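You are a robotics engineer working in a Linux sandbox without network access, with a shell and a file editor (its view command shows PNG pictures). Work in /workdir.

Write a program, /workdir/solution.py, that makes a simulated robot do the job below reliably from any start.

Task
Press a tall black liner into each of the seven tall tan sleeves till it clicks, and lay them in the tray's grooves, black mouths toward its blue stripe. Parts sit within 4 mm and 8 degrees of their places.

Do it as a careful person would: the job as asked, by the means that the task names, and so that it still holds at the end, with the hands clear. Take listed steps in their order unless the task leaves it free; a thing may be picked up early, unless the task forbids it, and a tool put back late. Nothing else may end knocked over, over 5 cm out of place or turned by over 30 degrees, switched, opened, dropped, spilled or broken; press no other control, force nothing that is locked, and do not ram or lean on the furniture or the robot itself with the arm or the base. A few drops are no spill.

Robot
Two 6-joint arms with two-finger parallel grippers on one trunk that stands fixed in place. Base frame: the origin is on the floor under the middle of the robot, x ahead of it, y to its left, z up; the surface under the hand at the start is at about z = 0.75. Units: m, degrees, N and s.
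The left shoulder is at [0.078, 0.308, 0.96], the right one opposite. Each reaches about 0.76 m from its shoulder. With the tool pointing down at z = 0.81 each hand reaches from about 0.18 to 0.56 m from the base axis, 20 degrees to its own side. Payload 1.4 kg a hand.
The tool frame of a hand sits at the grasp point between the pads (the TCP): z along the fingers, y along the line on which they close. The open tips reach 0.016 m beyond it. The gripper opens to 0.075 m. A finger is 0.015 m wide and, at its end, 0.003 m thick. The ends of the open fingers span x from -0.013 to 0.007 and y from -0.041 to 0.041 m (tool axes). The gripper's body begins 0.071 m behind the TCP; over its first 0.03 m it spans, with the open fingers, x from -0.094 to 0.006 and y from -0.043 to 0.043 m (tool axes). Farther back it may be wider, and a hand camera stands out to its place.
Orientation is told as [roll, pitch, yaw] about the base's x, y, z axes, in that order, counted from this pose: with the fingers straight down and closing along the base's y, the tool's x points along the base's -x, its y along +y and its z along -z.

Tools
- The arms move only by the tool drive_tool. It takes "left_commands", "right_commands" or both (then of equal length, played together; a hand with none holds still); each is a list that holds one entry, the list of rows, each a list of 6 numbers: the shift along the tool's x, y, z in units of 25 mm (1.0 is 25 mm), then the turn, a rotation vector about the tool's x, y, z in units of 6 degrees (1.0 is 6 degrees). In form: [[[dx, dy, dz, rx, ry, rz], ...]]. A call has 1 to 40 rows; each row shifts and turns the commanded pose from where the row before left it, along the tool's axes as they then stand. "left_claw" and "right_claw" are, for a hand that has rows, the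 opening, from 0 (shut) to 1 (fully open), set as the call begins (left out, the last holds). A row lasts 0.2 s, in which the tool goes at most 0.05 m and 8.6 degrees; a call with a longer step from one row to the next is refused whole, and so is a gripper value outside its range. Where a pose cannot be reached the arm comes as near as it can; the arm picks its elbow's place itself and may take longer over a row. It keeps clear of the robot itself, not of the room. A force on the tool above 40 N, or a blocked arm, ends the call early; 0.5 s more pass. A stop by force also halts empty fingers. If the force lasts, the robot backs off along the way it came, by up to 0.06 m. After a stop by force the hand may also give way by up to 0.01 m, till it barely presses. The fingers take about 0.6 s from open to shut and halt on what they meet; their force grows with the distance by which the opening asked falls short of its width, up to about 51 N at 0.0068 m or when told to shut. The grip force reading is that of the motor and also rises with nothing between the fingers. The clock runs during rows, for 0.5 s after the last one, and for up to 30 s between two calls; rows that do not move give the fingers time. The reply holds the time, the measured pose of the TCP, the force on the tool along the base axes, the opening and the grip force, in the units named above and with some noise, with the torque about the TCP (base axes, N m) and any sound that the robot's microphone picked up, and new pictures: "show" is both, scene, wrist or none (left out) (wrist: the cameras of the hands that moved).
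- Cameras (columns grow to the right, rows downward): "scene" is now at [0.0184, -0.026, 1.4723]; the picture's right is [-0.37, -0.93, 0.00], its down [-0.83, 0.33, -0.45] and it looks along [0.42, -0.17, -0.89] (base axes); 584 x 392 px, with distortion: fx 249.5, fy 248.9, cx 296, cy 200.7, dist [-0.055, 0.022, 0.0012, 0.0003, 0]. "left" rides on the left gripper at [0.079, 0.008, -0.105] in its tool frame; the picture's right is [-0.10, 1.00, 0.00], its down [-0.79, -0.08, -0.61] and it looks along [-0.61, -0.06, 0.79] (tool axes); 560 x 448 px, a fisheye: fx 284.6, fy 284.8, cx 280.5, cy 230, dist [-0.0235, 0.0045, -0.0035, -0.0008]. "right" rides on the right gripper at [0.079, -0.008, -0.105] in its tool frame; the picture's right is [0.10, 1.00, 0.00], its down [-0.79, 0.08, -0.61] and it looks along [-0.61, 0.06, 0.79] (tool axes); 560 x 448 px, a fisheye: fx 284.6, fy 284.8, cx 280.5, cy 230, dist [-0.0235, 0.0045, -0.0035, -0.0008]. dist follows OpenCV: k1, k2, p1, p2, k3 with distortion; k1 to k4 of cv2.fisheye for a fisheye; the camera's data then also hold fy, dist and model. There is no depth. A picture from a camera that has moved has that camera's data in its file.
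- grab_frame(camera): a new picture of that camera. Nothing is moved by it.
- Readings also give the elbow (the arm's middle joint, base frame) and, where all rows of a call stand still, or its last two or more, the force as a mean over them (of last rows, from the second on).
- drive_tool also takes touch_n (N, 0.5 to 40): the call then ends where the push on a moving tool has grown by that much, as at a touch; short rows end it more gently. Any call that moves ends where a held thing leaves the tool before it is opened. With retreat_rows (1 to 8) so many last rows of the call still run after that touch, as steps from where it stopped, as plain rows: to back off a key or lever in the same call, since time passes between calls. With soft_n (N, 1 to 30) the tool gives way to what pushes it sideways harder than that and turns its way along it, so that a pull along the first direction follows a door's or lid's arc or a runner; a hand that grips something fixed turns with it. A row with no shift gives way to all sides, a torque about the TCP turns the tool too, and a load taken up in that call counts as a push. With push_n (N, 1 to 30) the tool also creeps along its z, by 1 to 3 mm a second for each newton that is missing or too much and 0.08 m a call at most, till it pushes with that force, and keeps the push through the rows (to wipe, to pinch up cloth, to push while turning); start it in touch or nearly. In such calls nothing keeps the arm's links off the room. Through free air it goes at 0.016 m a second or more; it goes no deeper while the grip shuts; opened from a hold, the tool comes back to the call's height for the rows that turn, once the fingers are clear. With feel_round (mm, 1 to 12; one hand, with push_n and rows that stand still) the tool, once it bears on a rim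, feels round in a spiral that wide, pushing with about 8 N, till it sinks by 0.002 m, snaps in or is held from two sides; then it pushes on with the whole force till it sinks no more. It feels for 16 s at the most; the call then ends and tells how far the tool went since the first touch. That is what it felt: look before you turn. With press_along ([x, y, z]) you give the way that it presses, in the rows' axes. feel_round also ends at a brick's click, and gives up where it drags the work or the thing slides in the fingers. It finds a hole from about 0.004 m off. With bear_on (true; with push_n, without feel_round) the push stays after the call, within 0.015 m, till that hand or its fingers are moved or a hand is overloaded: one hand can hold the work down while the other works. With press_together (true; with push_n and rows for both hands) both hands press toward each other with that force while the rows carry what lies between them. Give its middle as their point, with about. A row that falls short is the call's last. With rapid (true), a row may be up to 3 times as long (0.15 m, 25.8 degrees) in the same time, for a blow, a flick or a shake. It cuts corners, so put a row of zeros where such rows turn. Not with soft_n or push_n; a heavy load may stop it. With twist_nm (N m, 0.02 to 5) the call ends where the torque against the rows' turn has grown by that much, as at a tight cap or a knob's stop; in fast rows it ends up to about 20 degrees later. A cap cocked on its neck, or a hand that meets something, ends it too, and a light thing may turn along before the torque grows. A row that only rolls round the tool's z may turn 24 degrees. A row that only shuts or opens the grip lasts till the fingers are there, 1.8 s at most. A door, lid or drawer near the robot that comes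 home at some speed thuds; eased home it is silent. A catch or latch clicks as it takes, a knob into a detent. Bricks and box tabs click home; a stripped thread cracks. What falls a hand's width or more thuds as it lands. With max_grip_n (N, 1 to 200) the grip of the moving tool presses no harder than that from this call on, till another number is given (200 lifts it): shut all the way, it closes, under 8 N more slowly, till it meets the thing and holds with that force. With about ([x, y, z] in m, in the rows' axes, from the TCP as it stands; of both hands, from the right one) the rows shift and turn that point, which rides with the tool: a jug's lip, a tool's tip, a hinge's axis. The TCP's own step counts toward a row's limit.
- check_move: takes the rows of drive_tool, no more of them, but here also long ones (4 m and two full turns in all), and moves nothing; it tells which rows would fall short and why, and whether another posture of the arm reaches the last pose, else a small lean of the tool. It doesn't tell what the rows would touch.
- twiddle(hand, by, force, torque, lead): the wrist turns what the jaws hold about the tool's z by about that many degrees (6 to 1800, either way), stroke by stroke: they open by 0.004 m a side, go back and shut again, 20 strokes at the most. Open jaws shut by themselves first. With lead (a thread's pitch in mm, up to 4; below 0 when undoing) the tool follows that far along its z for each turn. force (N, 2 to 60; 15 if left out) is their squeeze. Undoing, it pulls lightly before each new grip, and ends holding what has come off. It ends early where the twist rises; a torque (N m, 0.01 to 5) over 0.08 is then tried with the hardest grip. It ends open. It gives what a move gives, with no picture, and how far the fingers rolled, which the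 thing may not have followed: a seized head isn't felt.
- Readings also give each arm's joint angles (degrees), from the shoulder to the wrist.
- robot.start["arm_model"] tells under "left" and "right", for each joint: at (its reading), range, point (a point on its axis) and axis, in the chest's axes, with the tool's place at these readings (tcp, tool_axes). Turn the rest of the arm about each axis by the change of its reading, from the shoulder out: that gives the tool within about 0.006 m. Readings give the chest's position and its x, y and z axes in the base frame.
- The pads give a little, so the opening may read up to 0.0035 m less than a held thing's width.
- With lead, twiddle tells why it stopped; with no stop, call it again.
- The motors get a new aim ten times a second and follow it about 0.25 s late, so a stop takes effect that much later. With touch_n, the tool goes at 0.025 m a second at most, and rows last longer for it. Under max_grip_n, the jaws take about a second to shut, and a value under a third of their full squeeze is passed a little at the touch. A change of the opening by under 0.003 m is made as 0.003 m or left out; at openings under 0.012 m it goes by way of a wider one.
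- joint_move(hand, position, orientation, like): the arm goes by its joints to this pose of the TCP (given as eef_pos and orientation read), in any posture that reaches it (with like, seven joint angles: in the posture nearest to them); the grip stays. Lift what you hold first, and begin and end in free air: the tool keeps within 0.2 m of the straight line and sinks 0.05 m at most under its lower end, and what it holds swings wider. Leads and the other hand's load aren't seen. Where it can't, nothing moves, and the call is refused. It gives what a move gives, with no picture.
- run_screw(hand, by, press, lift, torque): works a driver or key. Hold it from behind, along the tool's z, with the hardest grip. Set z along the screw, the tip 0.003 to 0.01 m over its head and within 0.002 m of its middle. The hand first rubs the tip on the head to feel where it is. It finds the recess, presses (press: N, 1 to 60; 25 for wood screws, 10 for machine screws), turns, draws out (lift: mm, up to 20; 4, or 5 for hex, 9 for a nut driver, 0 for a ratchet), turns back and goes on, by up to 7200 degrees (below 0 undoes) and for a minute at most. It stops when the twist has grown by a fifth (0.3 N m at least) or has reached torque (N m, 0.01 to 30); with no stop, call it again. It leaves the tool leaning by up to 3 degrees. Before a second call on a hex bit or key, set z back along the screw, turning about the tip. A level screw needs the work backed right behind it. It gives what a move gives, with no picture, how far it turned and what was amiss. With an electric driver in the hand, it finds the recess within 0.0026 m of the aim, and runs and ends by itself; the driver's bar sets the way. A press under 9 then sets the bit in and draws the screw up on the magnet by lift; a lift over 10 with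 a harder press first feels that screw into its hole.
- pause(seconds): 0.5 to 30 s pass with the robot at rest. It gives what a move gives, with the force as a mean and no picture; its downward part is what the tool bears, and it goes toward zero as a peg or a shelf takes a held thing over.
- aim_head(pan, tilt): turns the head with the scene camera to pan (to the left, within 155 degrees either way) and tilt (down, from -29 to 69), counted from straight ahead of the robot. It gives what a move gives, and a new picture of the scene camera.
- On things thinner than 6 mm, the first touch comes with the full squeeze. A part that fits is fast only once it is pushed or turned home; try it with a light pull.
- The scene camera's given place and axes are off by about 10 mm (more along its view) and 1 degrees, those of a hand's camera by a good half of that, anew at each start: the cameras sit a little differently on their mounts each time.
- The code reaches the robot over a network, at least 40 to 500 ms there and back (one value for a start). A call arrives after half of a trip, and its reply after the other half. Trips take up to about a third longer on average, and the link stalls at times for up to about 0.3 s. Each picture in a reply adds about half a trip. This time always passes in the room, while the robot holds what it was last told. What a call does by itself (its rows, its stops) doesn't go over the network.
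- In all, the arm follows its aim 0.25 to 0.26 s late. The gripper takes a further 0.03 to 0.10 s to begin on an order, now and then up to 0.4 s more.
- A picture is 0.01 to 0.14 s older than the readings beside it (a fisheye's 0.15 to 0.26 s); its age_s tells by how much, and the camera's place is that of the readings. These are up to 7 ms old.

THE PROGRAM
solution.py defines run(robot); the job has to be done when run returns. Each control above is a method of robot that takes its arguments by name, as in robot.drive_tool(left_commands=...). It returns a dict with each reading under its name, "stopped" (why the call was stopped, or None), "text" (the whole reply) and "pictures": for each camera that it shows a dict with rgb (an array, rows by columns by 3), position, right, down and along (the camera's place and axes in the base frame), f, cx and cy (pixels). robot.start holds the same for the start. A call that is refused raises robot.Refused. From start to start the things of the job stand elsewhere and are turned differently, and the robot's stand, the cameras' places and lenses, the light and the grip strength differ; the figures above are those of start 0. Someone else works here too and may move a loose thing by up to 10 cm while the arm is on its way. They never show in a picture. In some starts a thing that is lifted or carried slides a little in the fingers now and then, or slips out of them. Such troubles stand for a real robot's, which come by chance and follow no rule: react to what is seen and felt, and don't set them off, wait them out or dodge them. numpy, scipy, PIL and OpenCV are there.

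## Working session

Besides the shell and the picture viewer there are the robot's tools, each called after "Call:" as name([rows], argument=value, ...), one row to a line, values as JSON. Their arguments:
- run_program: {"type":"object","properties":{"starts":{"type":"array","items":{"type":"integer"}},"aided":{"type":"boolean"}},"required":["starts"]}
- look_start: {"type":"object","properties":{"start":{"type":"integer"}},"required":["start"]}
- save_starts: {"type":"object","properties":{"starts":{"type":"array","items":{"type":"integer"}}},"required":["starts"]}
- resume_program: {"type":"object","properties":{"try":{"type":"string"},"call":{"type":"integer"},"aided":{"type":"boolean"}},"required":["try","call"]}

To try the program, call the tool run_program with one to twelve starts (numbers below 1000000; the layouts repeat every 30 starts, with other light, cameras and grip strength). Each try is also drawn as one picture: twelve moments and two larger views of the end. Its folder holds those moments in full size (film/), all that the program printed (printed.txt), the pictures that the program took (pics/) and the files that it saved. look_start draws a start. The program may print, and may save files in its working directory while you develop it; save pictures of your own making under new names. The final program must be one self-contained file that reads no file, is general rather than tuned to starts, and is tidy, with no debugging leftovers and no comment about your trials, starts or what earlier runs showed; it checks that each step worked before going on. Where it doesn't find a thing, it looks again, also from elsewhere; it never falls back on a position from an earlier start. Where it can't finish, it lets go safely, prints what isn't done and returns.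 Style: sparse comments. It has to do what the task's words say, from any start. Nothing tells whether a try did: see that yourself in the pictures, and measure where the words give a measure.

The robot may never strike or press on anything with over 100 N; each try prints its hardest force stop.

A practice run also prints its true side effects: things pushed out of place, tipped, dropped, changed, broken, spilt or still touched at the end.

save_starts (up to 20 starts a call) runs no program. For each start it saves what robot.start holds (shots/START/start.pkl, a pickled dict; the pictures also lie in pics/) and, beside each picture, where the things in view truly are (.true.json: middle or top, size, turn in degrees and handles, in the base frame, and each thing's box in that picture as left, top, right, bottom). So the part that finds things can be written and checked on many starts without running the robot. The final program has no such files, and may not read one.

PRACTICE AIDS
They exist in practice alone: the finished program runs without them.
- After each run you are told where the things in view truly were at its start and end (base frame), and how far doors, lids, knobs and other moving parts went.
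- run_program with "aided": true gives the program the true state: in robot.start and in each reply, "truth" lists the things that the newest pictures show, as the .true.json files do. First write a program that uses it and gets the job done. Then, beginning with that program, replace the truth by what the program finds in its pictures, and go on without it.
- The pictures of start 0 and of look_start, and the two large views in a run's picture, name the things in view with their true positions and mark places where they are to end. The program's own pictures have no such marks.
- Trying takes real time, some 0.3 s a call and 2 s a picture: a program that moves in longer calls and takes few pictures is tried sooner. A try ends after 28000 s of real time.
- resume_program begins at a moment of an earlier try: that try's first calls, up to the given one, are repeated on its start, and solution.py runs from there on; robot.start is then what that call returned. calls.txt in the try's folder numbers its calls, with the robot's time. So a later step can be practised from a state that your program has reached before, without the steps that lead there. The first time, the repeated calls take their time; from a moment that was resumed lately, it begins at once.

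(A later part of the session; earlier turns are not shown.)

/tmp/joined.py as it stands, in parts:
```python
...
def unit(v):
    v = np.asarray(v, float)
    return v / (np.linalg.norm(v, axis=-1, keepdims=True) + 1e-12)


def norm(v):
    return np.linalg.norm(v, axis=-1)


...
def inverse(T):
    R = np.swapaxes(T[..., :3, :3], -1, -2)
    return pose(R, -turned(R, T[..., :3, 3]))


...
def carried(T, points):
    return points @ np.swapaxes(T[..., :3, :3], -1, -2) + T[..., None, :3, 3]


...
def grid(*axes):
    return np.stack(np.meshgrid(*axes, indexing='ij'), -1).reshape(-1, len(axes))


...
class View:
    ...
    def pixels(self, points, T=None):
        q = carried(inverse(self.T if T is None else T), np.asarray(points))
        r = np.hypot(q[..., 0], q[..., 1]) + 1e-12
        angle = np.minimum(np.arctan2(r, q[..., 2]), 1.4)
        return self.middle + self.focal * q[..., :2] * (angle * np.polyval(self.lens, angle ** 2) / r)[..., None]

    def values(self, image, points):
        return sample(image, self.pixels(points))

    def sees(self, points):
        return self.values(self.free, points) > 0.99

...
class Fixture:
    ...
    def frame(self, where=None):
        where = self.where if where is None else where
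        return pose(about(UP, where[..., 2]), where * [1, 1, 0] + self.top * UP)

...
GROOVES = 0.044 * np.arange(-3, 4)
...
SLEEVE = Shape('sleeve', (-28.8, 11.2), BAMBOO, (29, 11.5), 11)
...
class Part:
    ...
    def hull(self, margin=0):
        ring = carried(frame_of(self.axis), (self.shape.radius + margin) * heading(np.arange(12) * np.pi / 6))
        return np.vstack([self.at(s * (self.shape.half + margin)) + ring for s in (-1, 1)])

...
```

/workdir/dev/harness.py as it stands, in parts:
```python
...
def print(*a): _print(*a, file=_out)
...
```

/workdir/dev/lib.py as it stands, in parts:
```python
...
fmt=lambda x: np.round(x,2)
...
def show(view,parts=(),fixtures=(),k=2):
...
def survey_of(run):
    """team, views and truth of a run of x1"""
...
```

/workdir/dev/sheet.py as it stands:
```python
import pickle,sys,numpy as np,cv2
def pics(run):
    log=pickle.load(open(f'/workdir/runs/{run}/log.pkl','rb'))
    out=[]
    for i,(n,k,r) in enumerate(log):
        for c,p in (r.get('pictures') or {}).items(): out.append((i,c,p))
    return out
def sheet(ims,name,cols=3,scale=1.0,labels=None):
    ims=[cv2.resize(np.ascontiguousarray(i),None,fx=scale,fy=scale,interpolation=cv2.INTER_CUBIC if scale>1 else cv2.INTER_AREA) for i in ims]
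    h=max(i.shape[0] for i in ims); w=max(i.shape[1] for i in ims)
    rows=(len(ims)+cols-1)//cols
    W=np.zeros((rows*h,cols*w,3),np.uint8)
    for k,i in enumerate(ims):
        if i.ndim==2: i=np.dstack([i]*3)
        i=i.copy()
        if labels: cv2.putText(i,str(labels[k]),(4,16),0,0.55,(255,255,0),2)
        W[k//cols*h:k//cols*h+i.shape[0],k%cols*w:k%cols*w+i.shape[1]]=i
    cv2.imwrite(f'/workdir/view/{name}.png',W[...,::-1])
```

View /workdir/view/a.png

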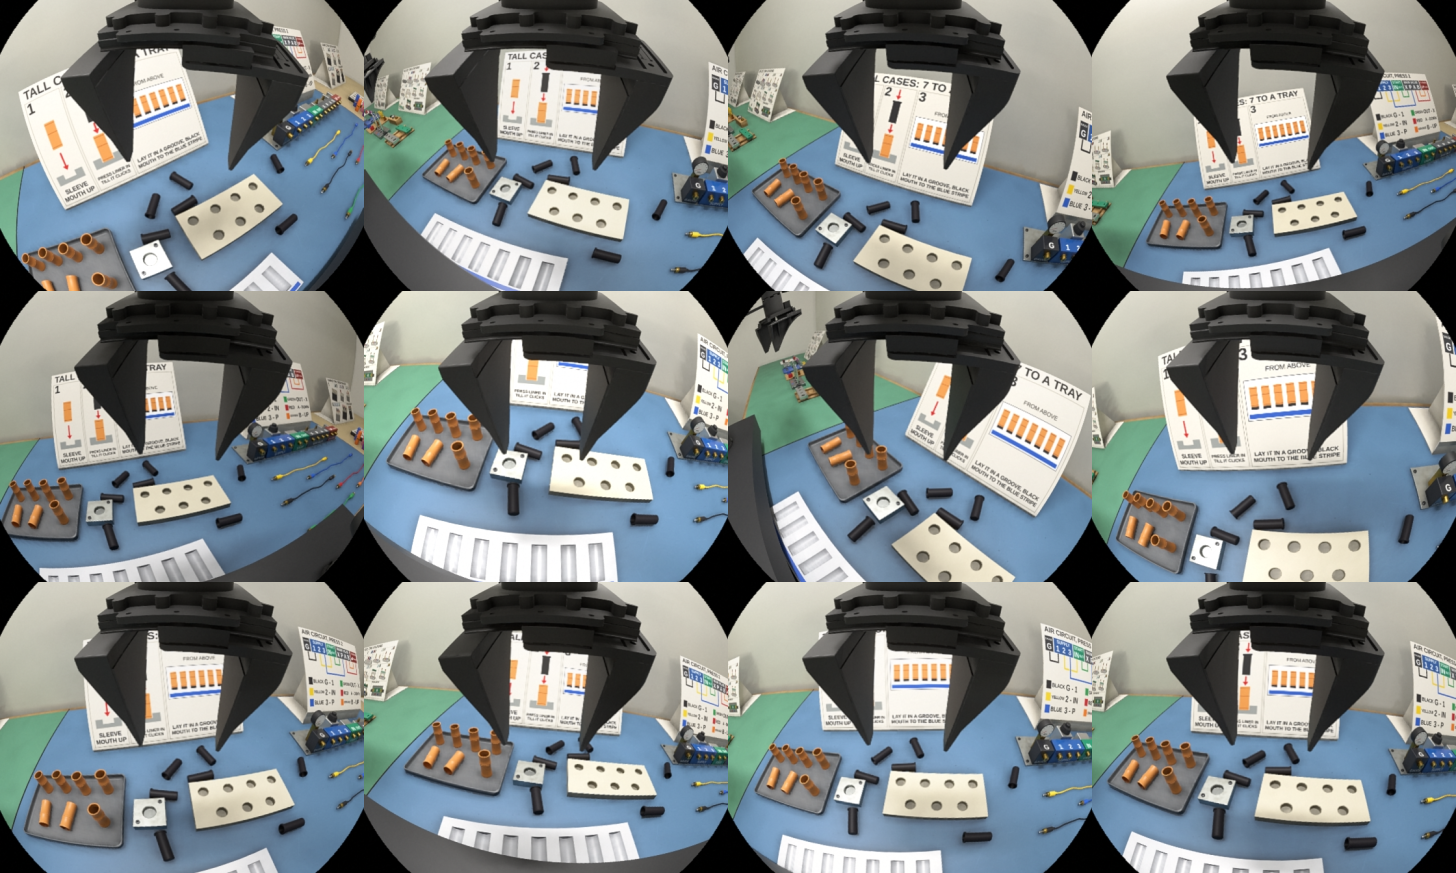

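```bash
cd /workdir/dev; cat ../runs/023_start8/out.txt | cut -c1-170 | head -20; python - <<'E'
from lib import *
team,views,th=survey_of('023_start8')
print([(t['name'],t['centre'],t['yaw']) for t in th if 'tall' not in t['name']][:8])
sheet([show(v,team.room.parts,team.room.fixtures+(team.room.dish,)) for v in views[::3]],'a',3,0.5)
E
```

```text
cpu 6.762500694
right [24.  6.  6. 68.  8. 40.] {0: [0.65, 0.74], 1: [0.84, 0.98], 2: [1.0, 1.0]} [-0.05 -0.11 -0.09  0.06 -0.17 -0.08]
right [ 69.  14.   5.  60. -35. -92.] {0: [0.75, 0.73], 1: [1.0, 0.97], 2: [1.0, 1.0]} [0.01 0.01 0.02 0.11 0.12 0.12]
right [-21.  15. -18.  75.  15. -54.] {0: [1.0, 0.82], 1: [1.0, 0.96], 2: [1.0, 0.97]} [ 0.12  0.03  0.05  0.03  0.1  -0.  ]
right [63.  0. -8. 82. -6. 59.] {0: [0.94, 0.6], 1: [1.0, 0.94], 2: [1.0, 0.94]} [-0.04 -0.   -0.02 -0.05 -0.1  -0.06]
right [ 70.  42. -15.  62. -43. -90.] {0: [0.65, 0.74], 1: [1.0, 0.96], 2: [1.0, 1.0]} [-0.02  0.04  0.06  0.05  0.02  0.09]
right [-18.  23.  37.  60.  49.  62.] {0: [0.75, 0.83], 1: [0.69, 0.97], 2: [1.0, 1.0]} [ 0.02  0.01 -0.01 -0.15  0.07 -0.07]
right [ -5. -17.  18.  60.   9.   6.] {0: [0.0, 0.0], 1: [1.0, 0.99], 2: [1.0, 1.0]} [-0.06  0.   -0.01  0.01 -0.07  0.06]
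right [ 49. -19.  19.  79. -19.  56.] {0: [0.91, 0.63], 1: [1.0, 0.94], 2: [1.0, 0.91]} [ 0.01  0.02 -0.01 -0.06  0.02 -0.06]
left [-14. -17.  26.  63. -20.  -6.] {0: [1.0, 0.83], 1: [1.0, 1.0], 2: [1.0, 0.97]} [ 0.05  0.   -0.04 -0.03  0.11 -0.04]
left [-48.  11. -15.  69.   7. -45.] {0: [0.22, 0.64], 1: [1.0, 1.0], 2: [1.0, 1.0]} [ 0.02 -0.04 -0.02 -0.03 -0.   -0.03]
left [-69.  -3.  11.  76.  13.  71.] {0: [0.82, 0.78], 1: [1.0, 0.99], 2: [1.0, 1.0]} [ 0.02  0.01  0.    0.01 -0.07 -0.14]
left [-66.  45. -52.  74.  11. -26.] {0: [0.4, 0.63], 1: [1.0, 1.0], 2: [1.0, 1.0]} [-0.11  0.02 -0.   -0.07 -0.12  0.03]
left [  4.  13.  45.  19. -45. -96.] {0: [0.64, 0.89], 1: [0.29, 1.0], 2: [1.0, 1.0]} [-0.12  0.01  0.02  0.05 -0.14  0.08]
left [ 29. -12.  21.  80. -40. -98.] {0: [1.0, 0.81], 1: [0.61, 1.0], 2: [1.0, 1.0]} [-0.06 -0.01  0.01 -0.04 -0.07  0.07]
left [-27.  28. -31.  79. -26. -76.] {0: [0.85, 0.88], 1: [1.0, 1.0], 2: [1.0, 1.0]} [ 0.14 -0.02 -0.    0.04  0.19  0.07]
left [-48.  38. -47.  60.  -6. -66.] {0: [0.06, 1.0], 1: [1.0, 1.0], 2: [1.0, 1.0]} [ 0.06  0.02  0.03  0.08  0.1  -0.02]
[ -1.46   0.16   1.68  -0.04  -0.35   0.1    0.17   0.14   0.19  -1.05  -1.53   1.19   5.46   1.16 -10.77   0.12   0.01   0.37   0.52  -0.02   0.74  -0.4 ]
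[ 1.15  0.01 -0.45  0.26 -0.65  0.12  0.22  0.46 -0.27 -0.41 -1.59  2.63 -6.75 -3.6   5.46 -0.17 -0.11 -0.21  0.15 -0.4   0.2  -0.22]
[array([ 254.84, -103.2 ,  -86.05]), array([ 442.29, -226.65,  -90.43]), array([ 433.62,  -41.95, -180.52]), array([465., 144.,  94.])]
[('striped grooved tray', [0.249, -0.072, 0.756], -86.0), ('liner rack', [0.44, -0.225, 0.758], -90.0), ('grey sleeve tray', [0.461, 0.147, 0.758], -85.0), ('yellow hose plug', [0.428, -0.509, 0.756], -178.0), ('silver punch plate', [0.42, 0.672, 0.772], -90.0), ('green hose plug', [0.235, -0.474, 0.756], -178.0)]
```

View /workdir/view/a.png

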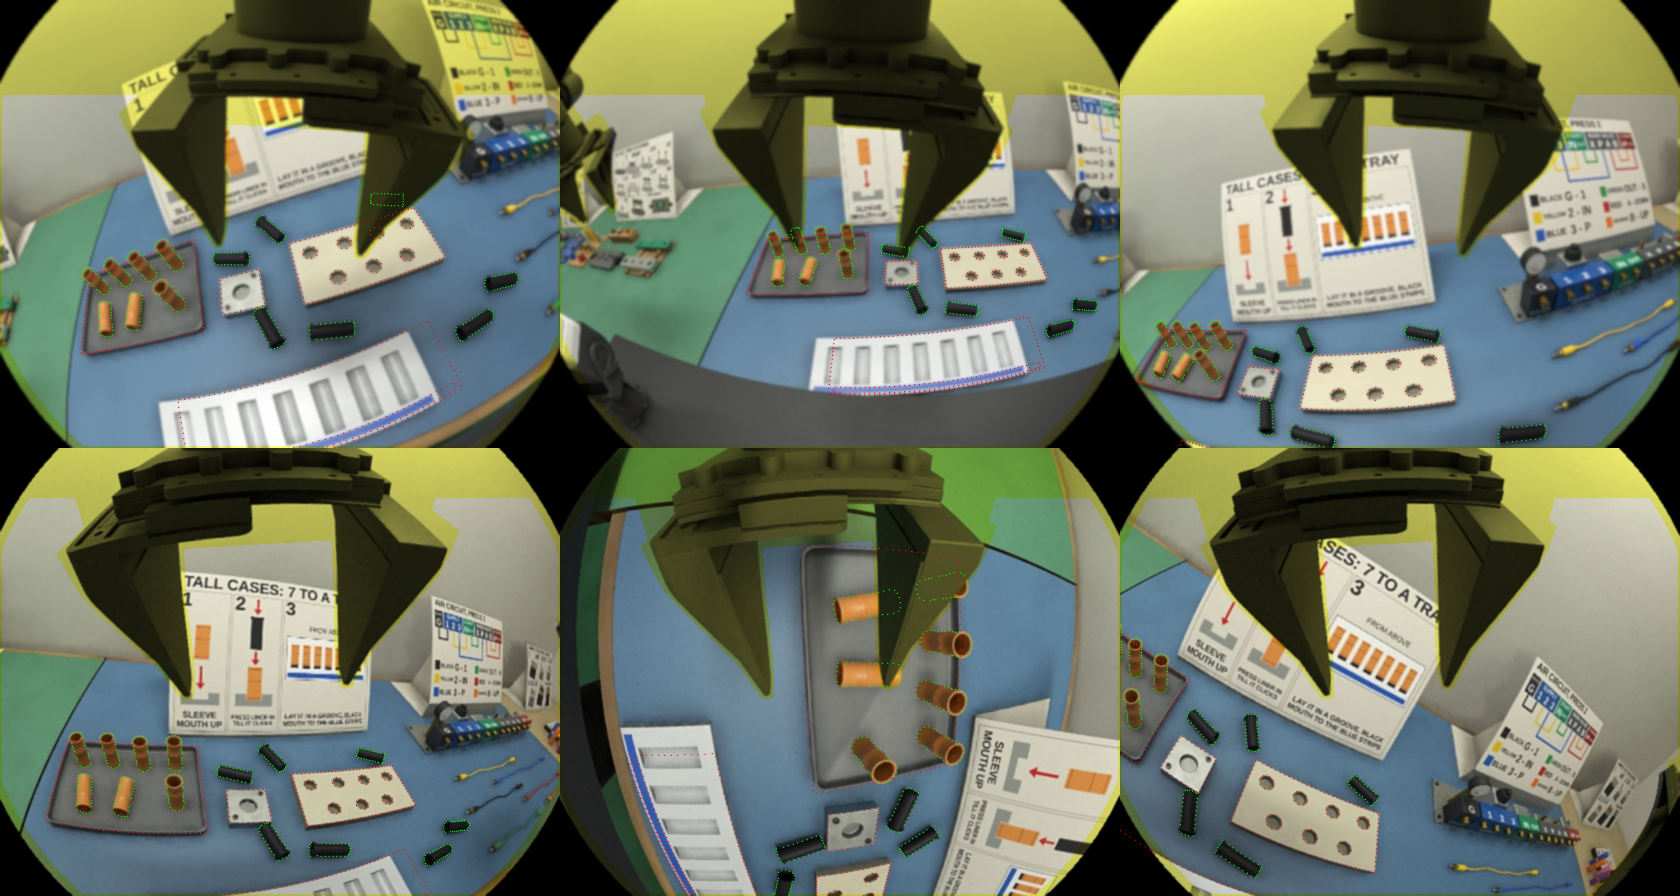

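```bash
cd /workdir/dev; python - <<'E'
from lib import *
ims=[];lab=[]
for s in (2,4,8,11):
    team,views,th=survey_of(f'023_start{s}')
    S=[p for p in team.room.parts if p.shape is SLEEVE]
    lying=[p for p in S if abs(p.axis[2])<.5]; st=[p for p in S if abs(p.axis[2])>.5]
    def crop(v,p,l):
        sc=v.focal[0]/norm(v.T[:3,3]-p.centre); h=int(0.045*sc); u,w=v.pixels(p.centre[None])[0].astype(int)
        im=cv2.copyMakeBorder(v.rgb.clip(0,255).astype(np.uint8),h,h,h,h,0)[w:w+2*h,u:u+2*h]
        ims.append(cv2.resize(im,(200,200),interpolation=cv2.INTER_CUBIC)[::-1,::-1]); lab.append(l)
    c=[(p.axis@unit(v.T[:3,3]-p.centre)*np.sign(p.axis[0]),i,j) for i,p in enumerate(lying) for j,v in enumerate(views) if v.sees(p.hull()).all()]
    c.sort()
    for x,i,j in c[:2]+c[-3:]: crop(views[j],lying[i],f'{s} {x:.2f} {lying[i].axis[0]:.0f}')
    c=[(norm(v.T[:3,3]-p.centre),i,j) for i,p in enumerate(st) for j,v in enumerate(views) if v.sees(p.hull()).all()]
    c.sort()
    for x,i,j in (c[0],c[len(c)//2],c[-1]): crop(views[j],st[i],f'{s} d{x:.2f}')
sheet(ims,'a',8,1,lab)
E
```

```text
(no output)
```

View /workdir/view/a.png

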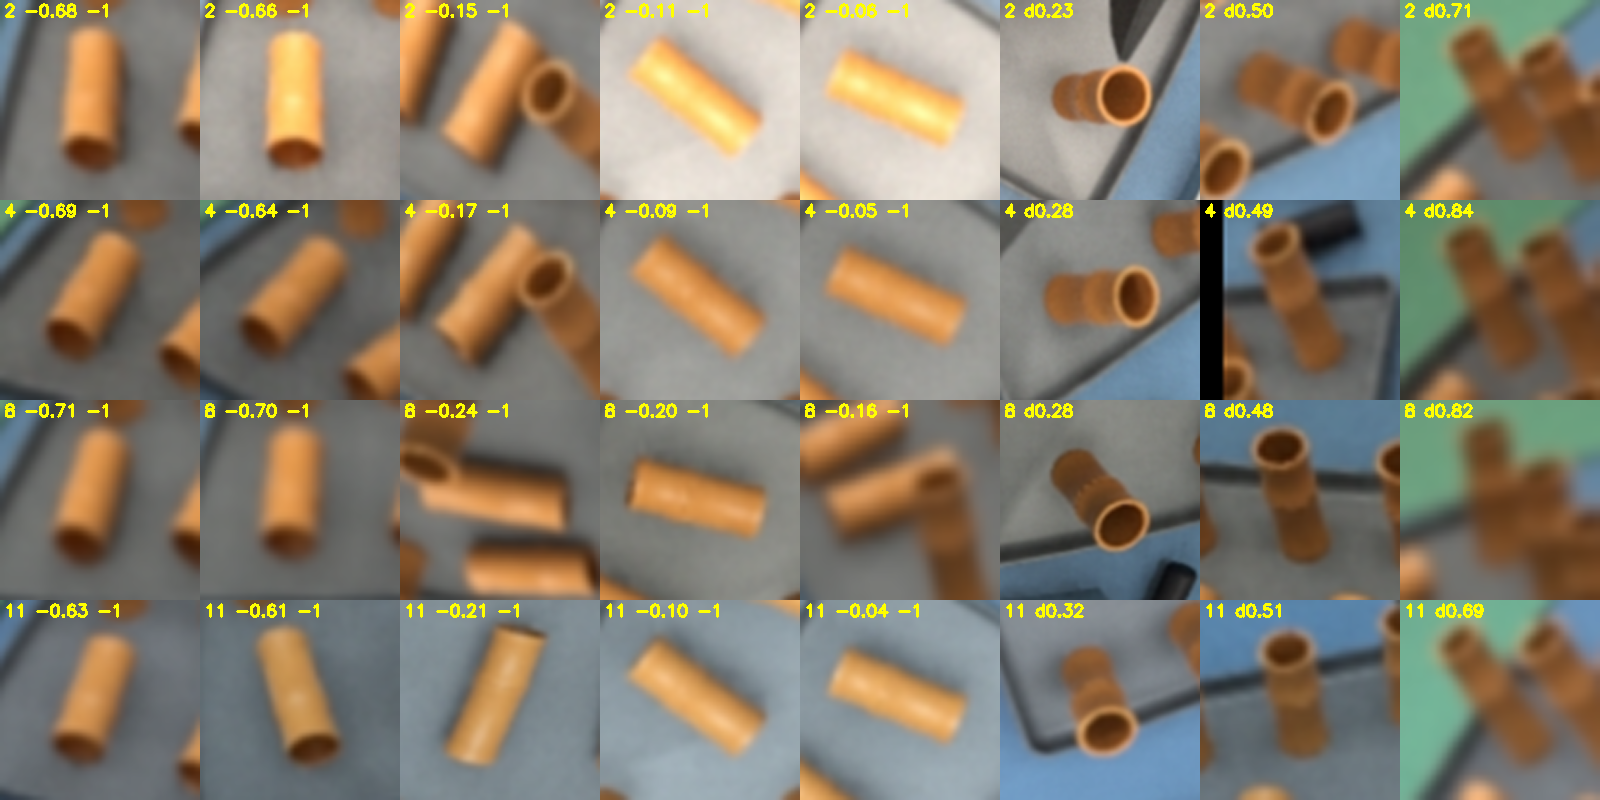

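```bash
cd /workdir; ls start0 start0/pics; python - <<'E'
import cv2,json
im=cv2.imread('start0/pics/000_scene.png'); print(im.shape)
print(json.load(open('start0/pics/000_scene.json')).keys())
print(json.load(open('shots/0/pics/000_scene.true.json')).keys())
im=cv2.imread('runs/022_start0/film.png'); print(im.shape); cv2.imwrite('view/a.png',im[im.shape[0]*11//20:])
E
```

```text
start0:
pics

start0/pics:
000_left.json
000_left.png
000_right.json
000_right.png
000_scene.json
000_scene.png
(392, 584, 3)
dict_keys(['position', 'right', 'down', 'along', 'f', 'cx', 'cy', 'fy', 'dist', 'model', 'age_s'])
dict_keys(['time_s', 'things'])
(1000, 1280, 3)
```

View /workdir/view/a.png

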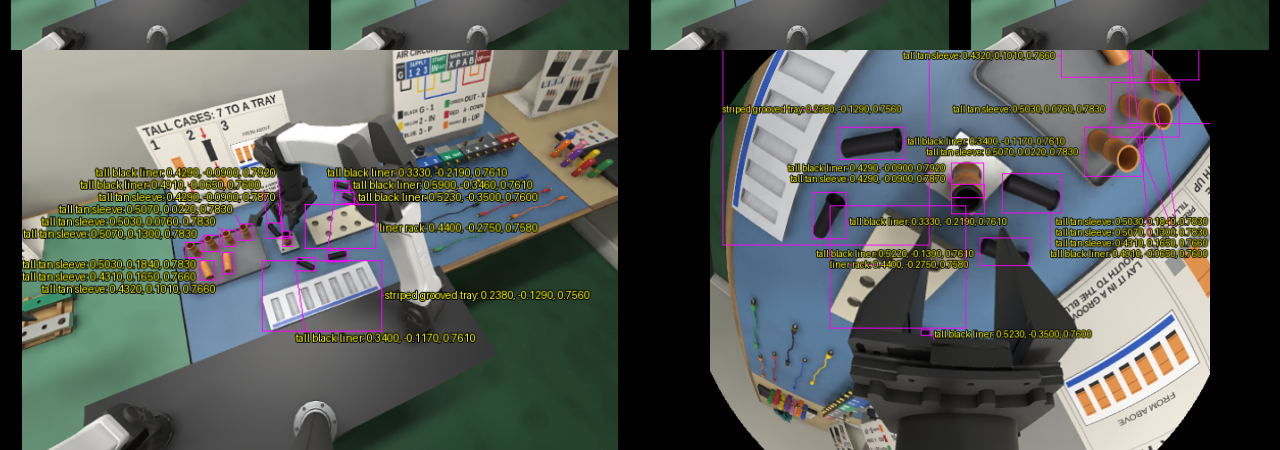

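```bash
cd /workdir/dev; python - <<'E'
from lib import *
ims=[]
for s in (4,6,10,11):
    team,views,th=survey_of(f'023_start{s}')
    tray=team.room.tray
    P=np.c_[grid(np.arange(-0.058,0.058,.00025),np.arange(-0.175,0.175,.00025))[:,::-1],np.zeros(464*1400)]
    W=carried(tray.frame(),P)
    c=tray.frame()[:3,3]
    vs=sorted([v for v in views if v.sees(W[::997]).mean()>.85],key=lambda v:norm(v.T[:3,3]-c)/unit(v.T[:3,3]-c)[2]**3)
    v=vs[0]; im=v.values(v.rgb,W).reshape(464,1400,3)
    print(s,fmt(carried(inverse(tray.frame()),v.T[None,:3,3])*1e3))
    g=im[...,0]
    cols=[int((x+.175)/.00025) for x in GROOVES]
    prof=np.mean([g[:,c-20:c+20].mean(1) for c in cols],0); d=np.diff(prof)
    print('  y edges',[(round(-58+.25*(i+.5),1),round(d[i],1)) for i in range(1,len(d)-1) if abs(d[i])>.5 and abs(d[i])>=max(abs(d[max(i-6,0):i+7]))])
    prof=np.mean([g[200:300,c-80:c+80].mean(0) for c in cols],0); d=np.diff(prof)
    print('  x edges',[(round(-20+.25*(i+.5),1),round(d[i],1)) for i in range(1,len(d)-1) if abs(d[i])>.5 and abs(d[i])>=max(abs(d[max(i-6,0):i+7]))])
    ims.append(im.clip(0,255).astype(np.uint8))
sheet(ims,'a',2,.55)
E
```

```text
4 [[ 50.37  24.49 399.22]]
  y edges [(-50.4, np.float32(6.3)), (-46.1, np.float32(-5.5)), (-37.4, np.float32(6.5)), (-33.1, np.float32(-4.3)), (-29.6, np.float32(1.6)), (-24.6, np.float32(0.7)), (25.4, np.float32(-0.6)), (33.6, np.float32(3.4)), (50.4, np.float32(-8.0))]
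  x edges [(-12.1, np.float32(-3.7)), (-2.4, np.float32(1.7)), (2.6, np.float32(-2.0)), (11.9, np.float32(3.9))]
6 [[-42.78  -1.2  406.69]]
  y edges [(-57.6, np.float32(-0.6)), (-50.4, np.float32(6.6)), (-46.4, np.float32(-5.7)), (-37.6, np.float32(6.6)), (-32.9, np.float32(-1.8)), (-29.1, np.float32(1.3)), (30.4, np.float32(-0.7)), (33.1, np.float32(1.4)), (50.1, np.float32(-7.6))]
  x edges [(-11.1, np.float32(-1.9)), (-7.4, np.float32(1.2)), (7.9, np.float32(-0.8)), (11.4, np.float32(1.0))]
10 [[  0.82 -15.14 333.83]]
  y edges [(-50.1, np.float32(7.8)), (-46.4, np.float32(-7.2)), (-37.1, np.float32(8.0)), (-33.1, np.float32(-3.2)), (-29.6, np.float32(0.6)), (-25.6, np.float32(0.5)), (25.4, np.float32(-0.6)), (30.4, np.float32(-2.4)), (33.6, np.float32(5.2)), (50.1, np.float32(-8.1))]
  x edges [(-11.9, np.float32(-3.9)), (-7.6, np.float32(1.0)), (-2.6, np.float32(2.1)), (2.4, np.float32(-1.6)), (7.4, np.float32(-1.1)), (11.9, np.float32(3.5))]
11 [[111.99 -69.29 400.76]]
  y edges [(-50.1, np.float32(7.5)), (-46.4, np.float32(-7.0)), (-37.1, np.float32(7.9)), (-33.1, np.float32(-2.7)), (21.9, np.float32(-0.6)), (29.9, np.float32(-1.7)), (33.4, np.float32(4.5)), (50.1, np.float32(-6.3))]
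  x edges [(-11.9, np.float32(-2.9)), (-6.6, np.float32(0.9)), (2.4, np.float32(-0.8)), (7.9, np.float32(-0.5)), (12.1, np.float32(3.1))]
```

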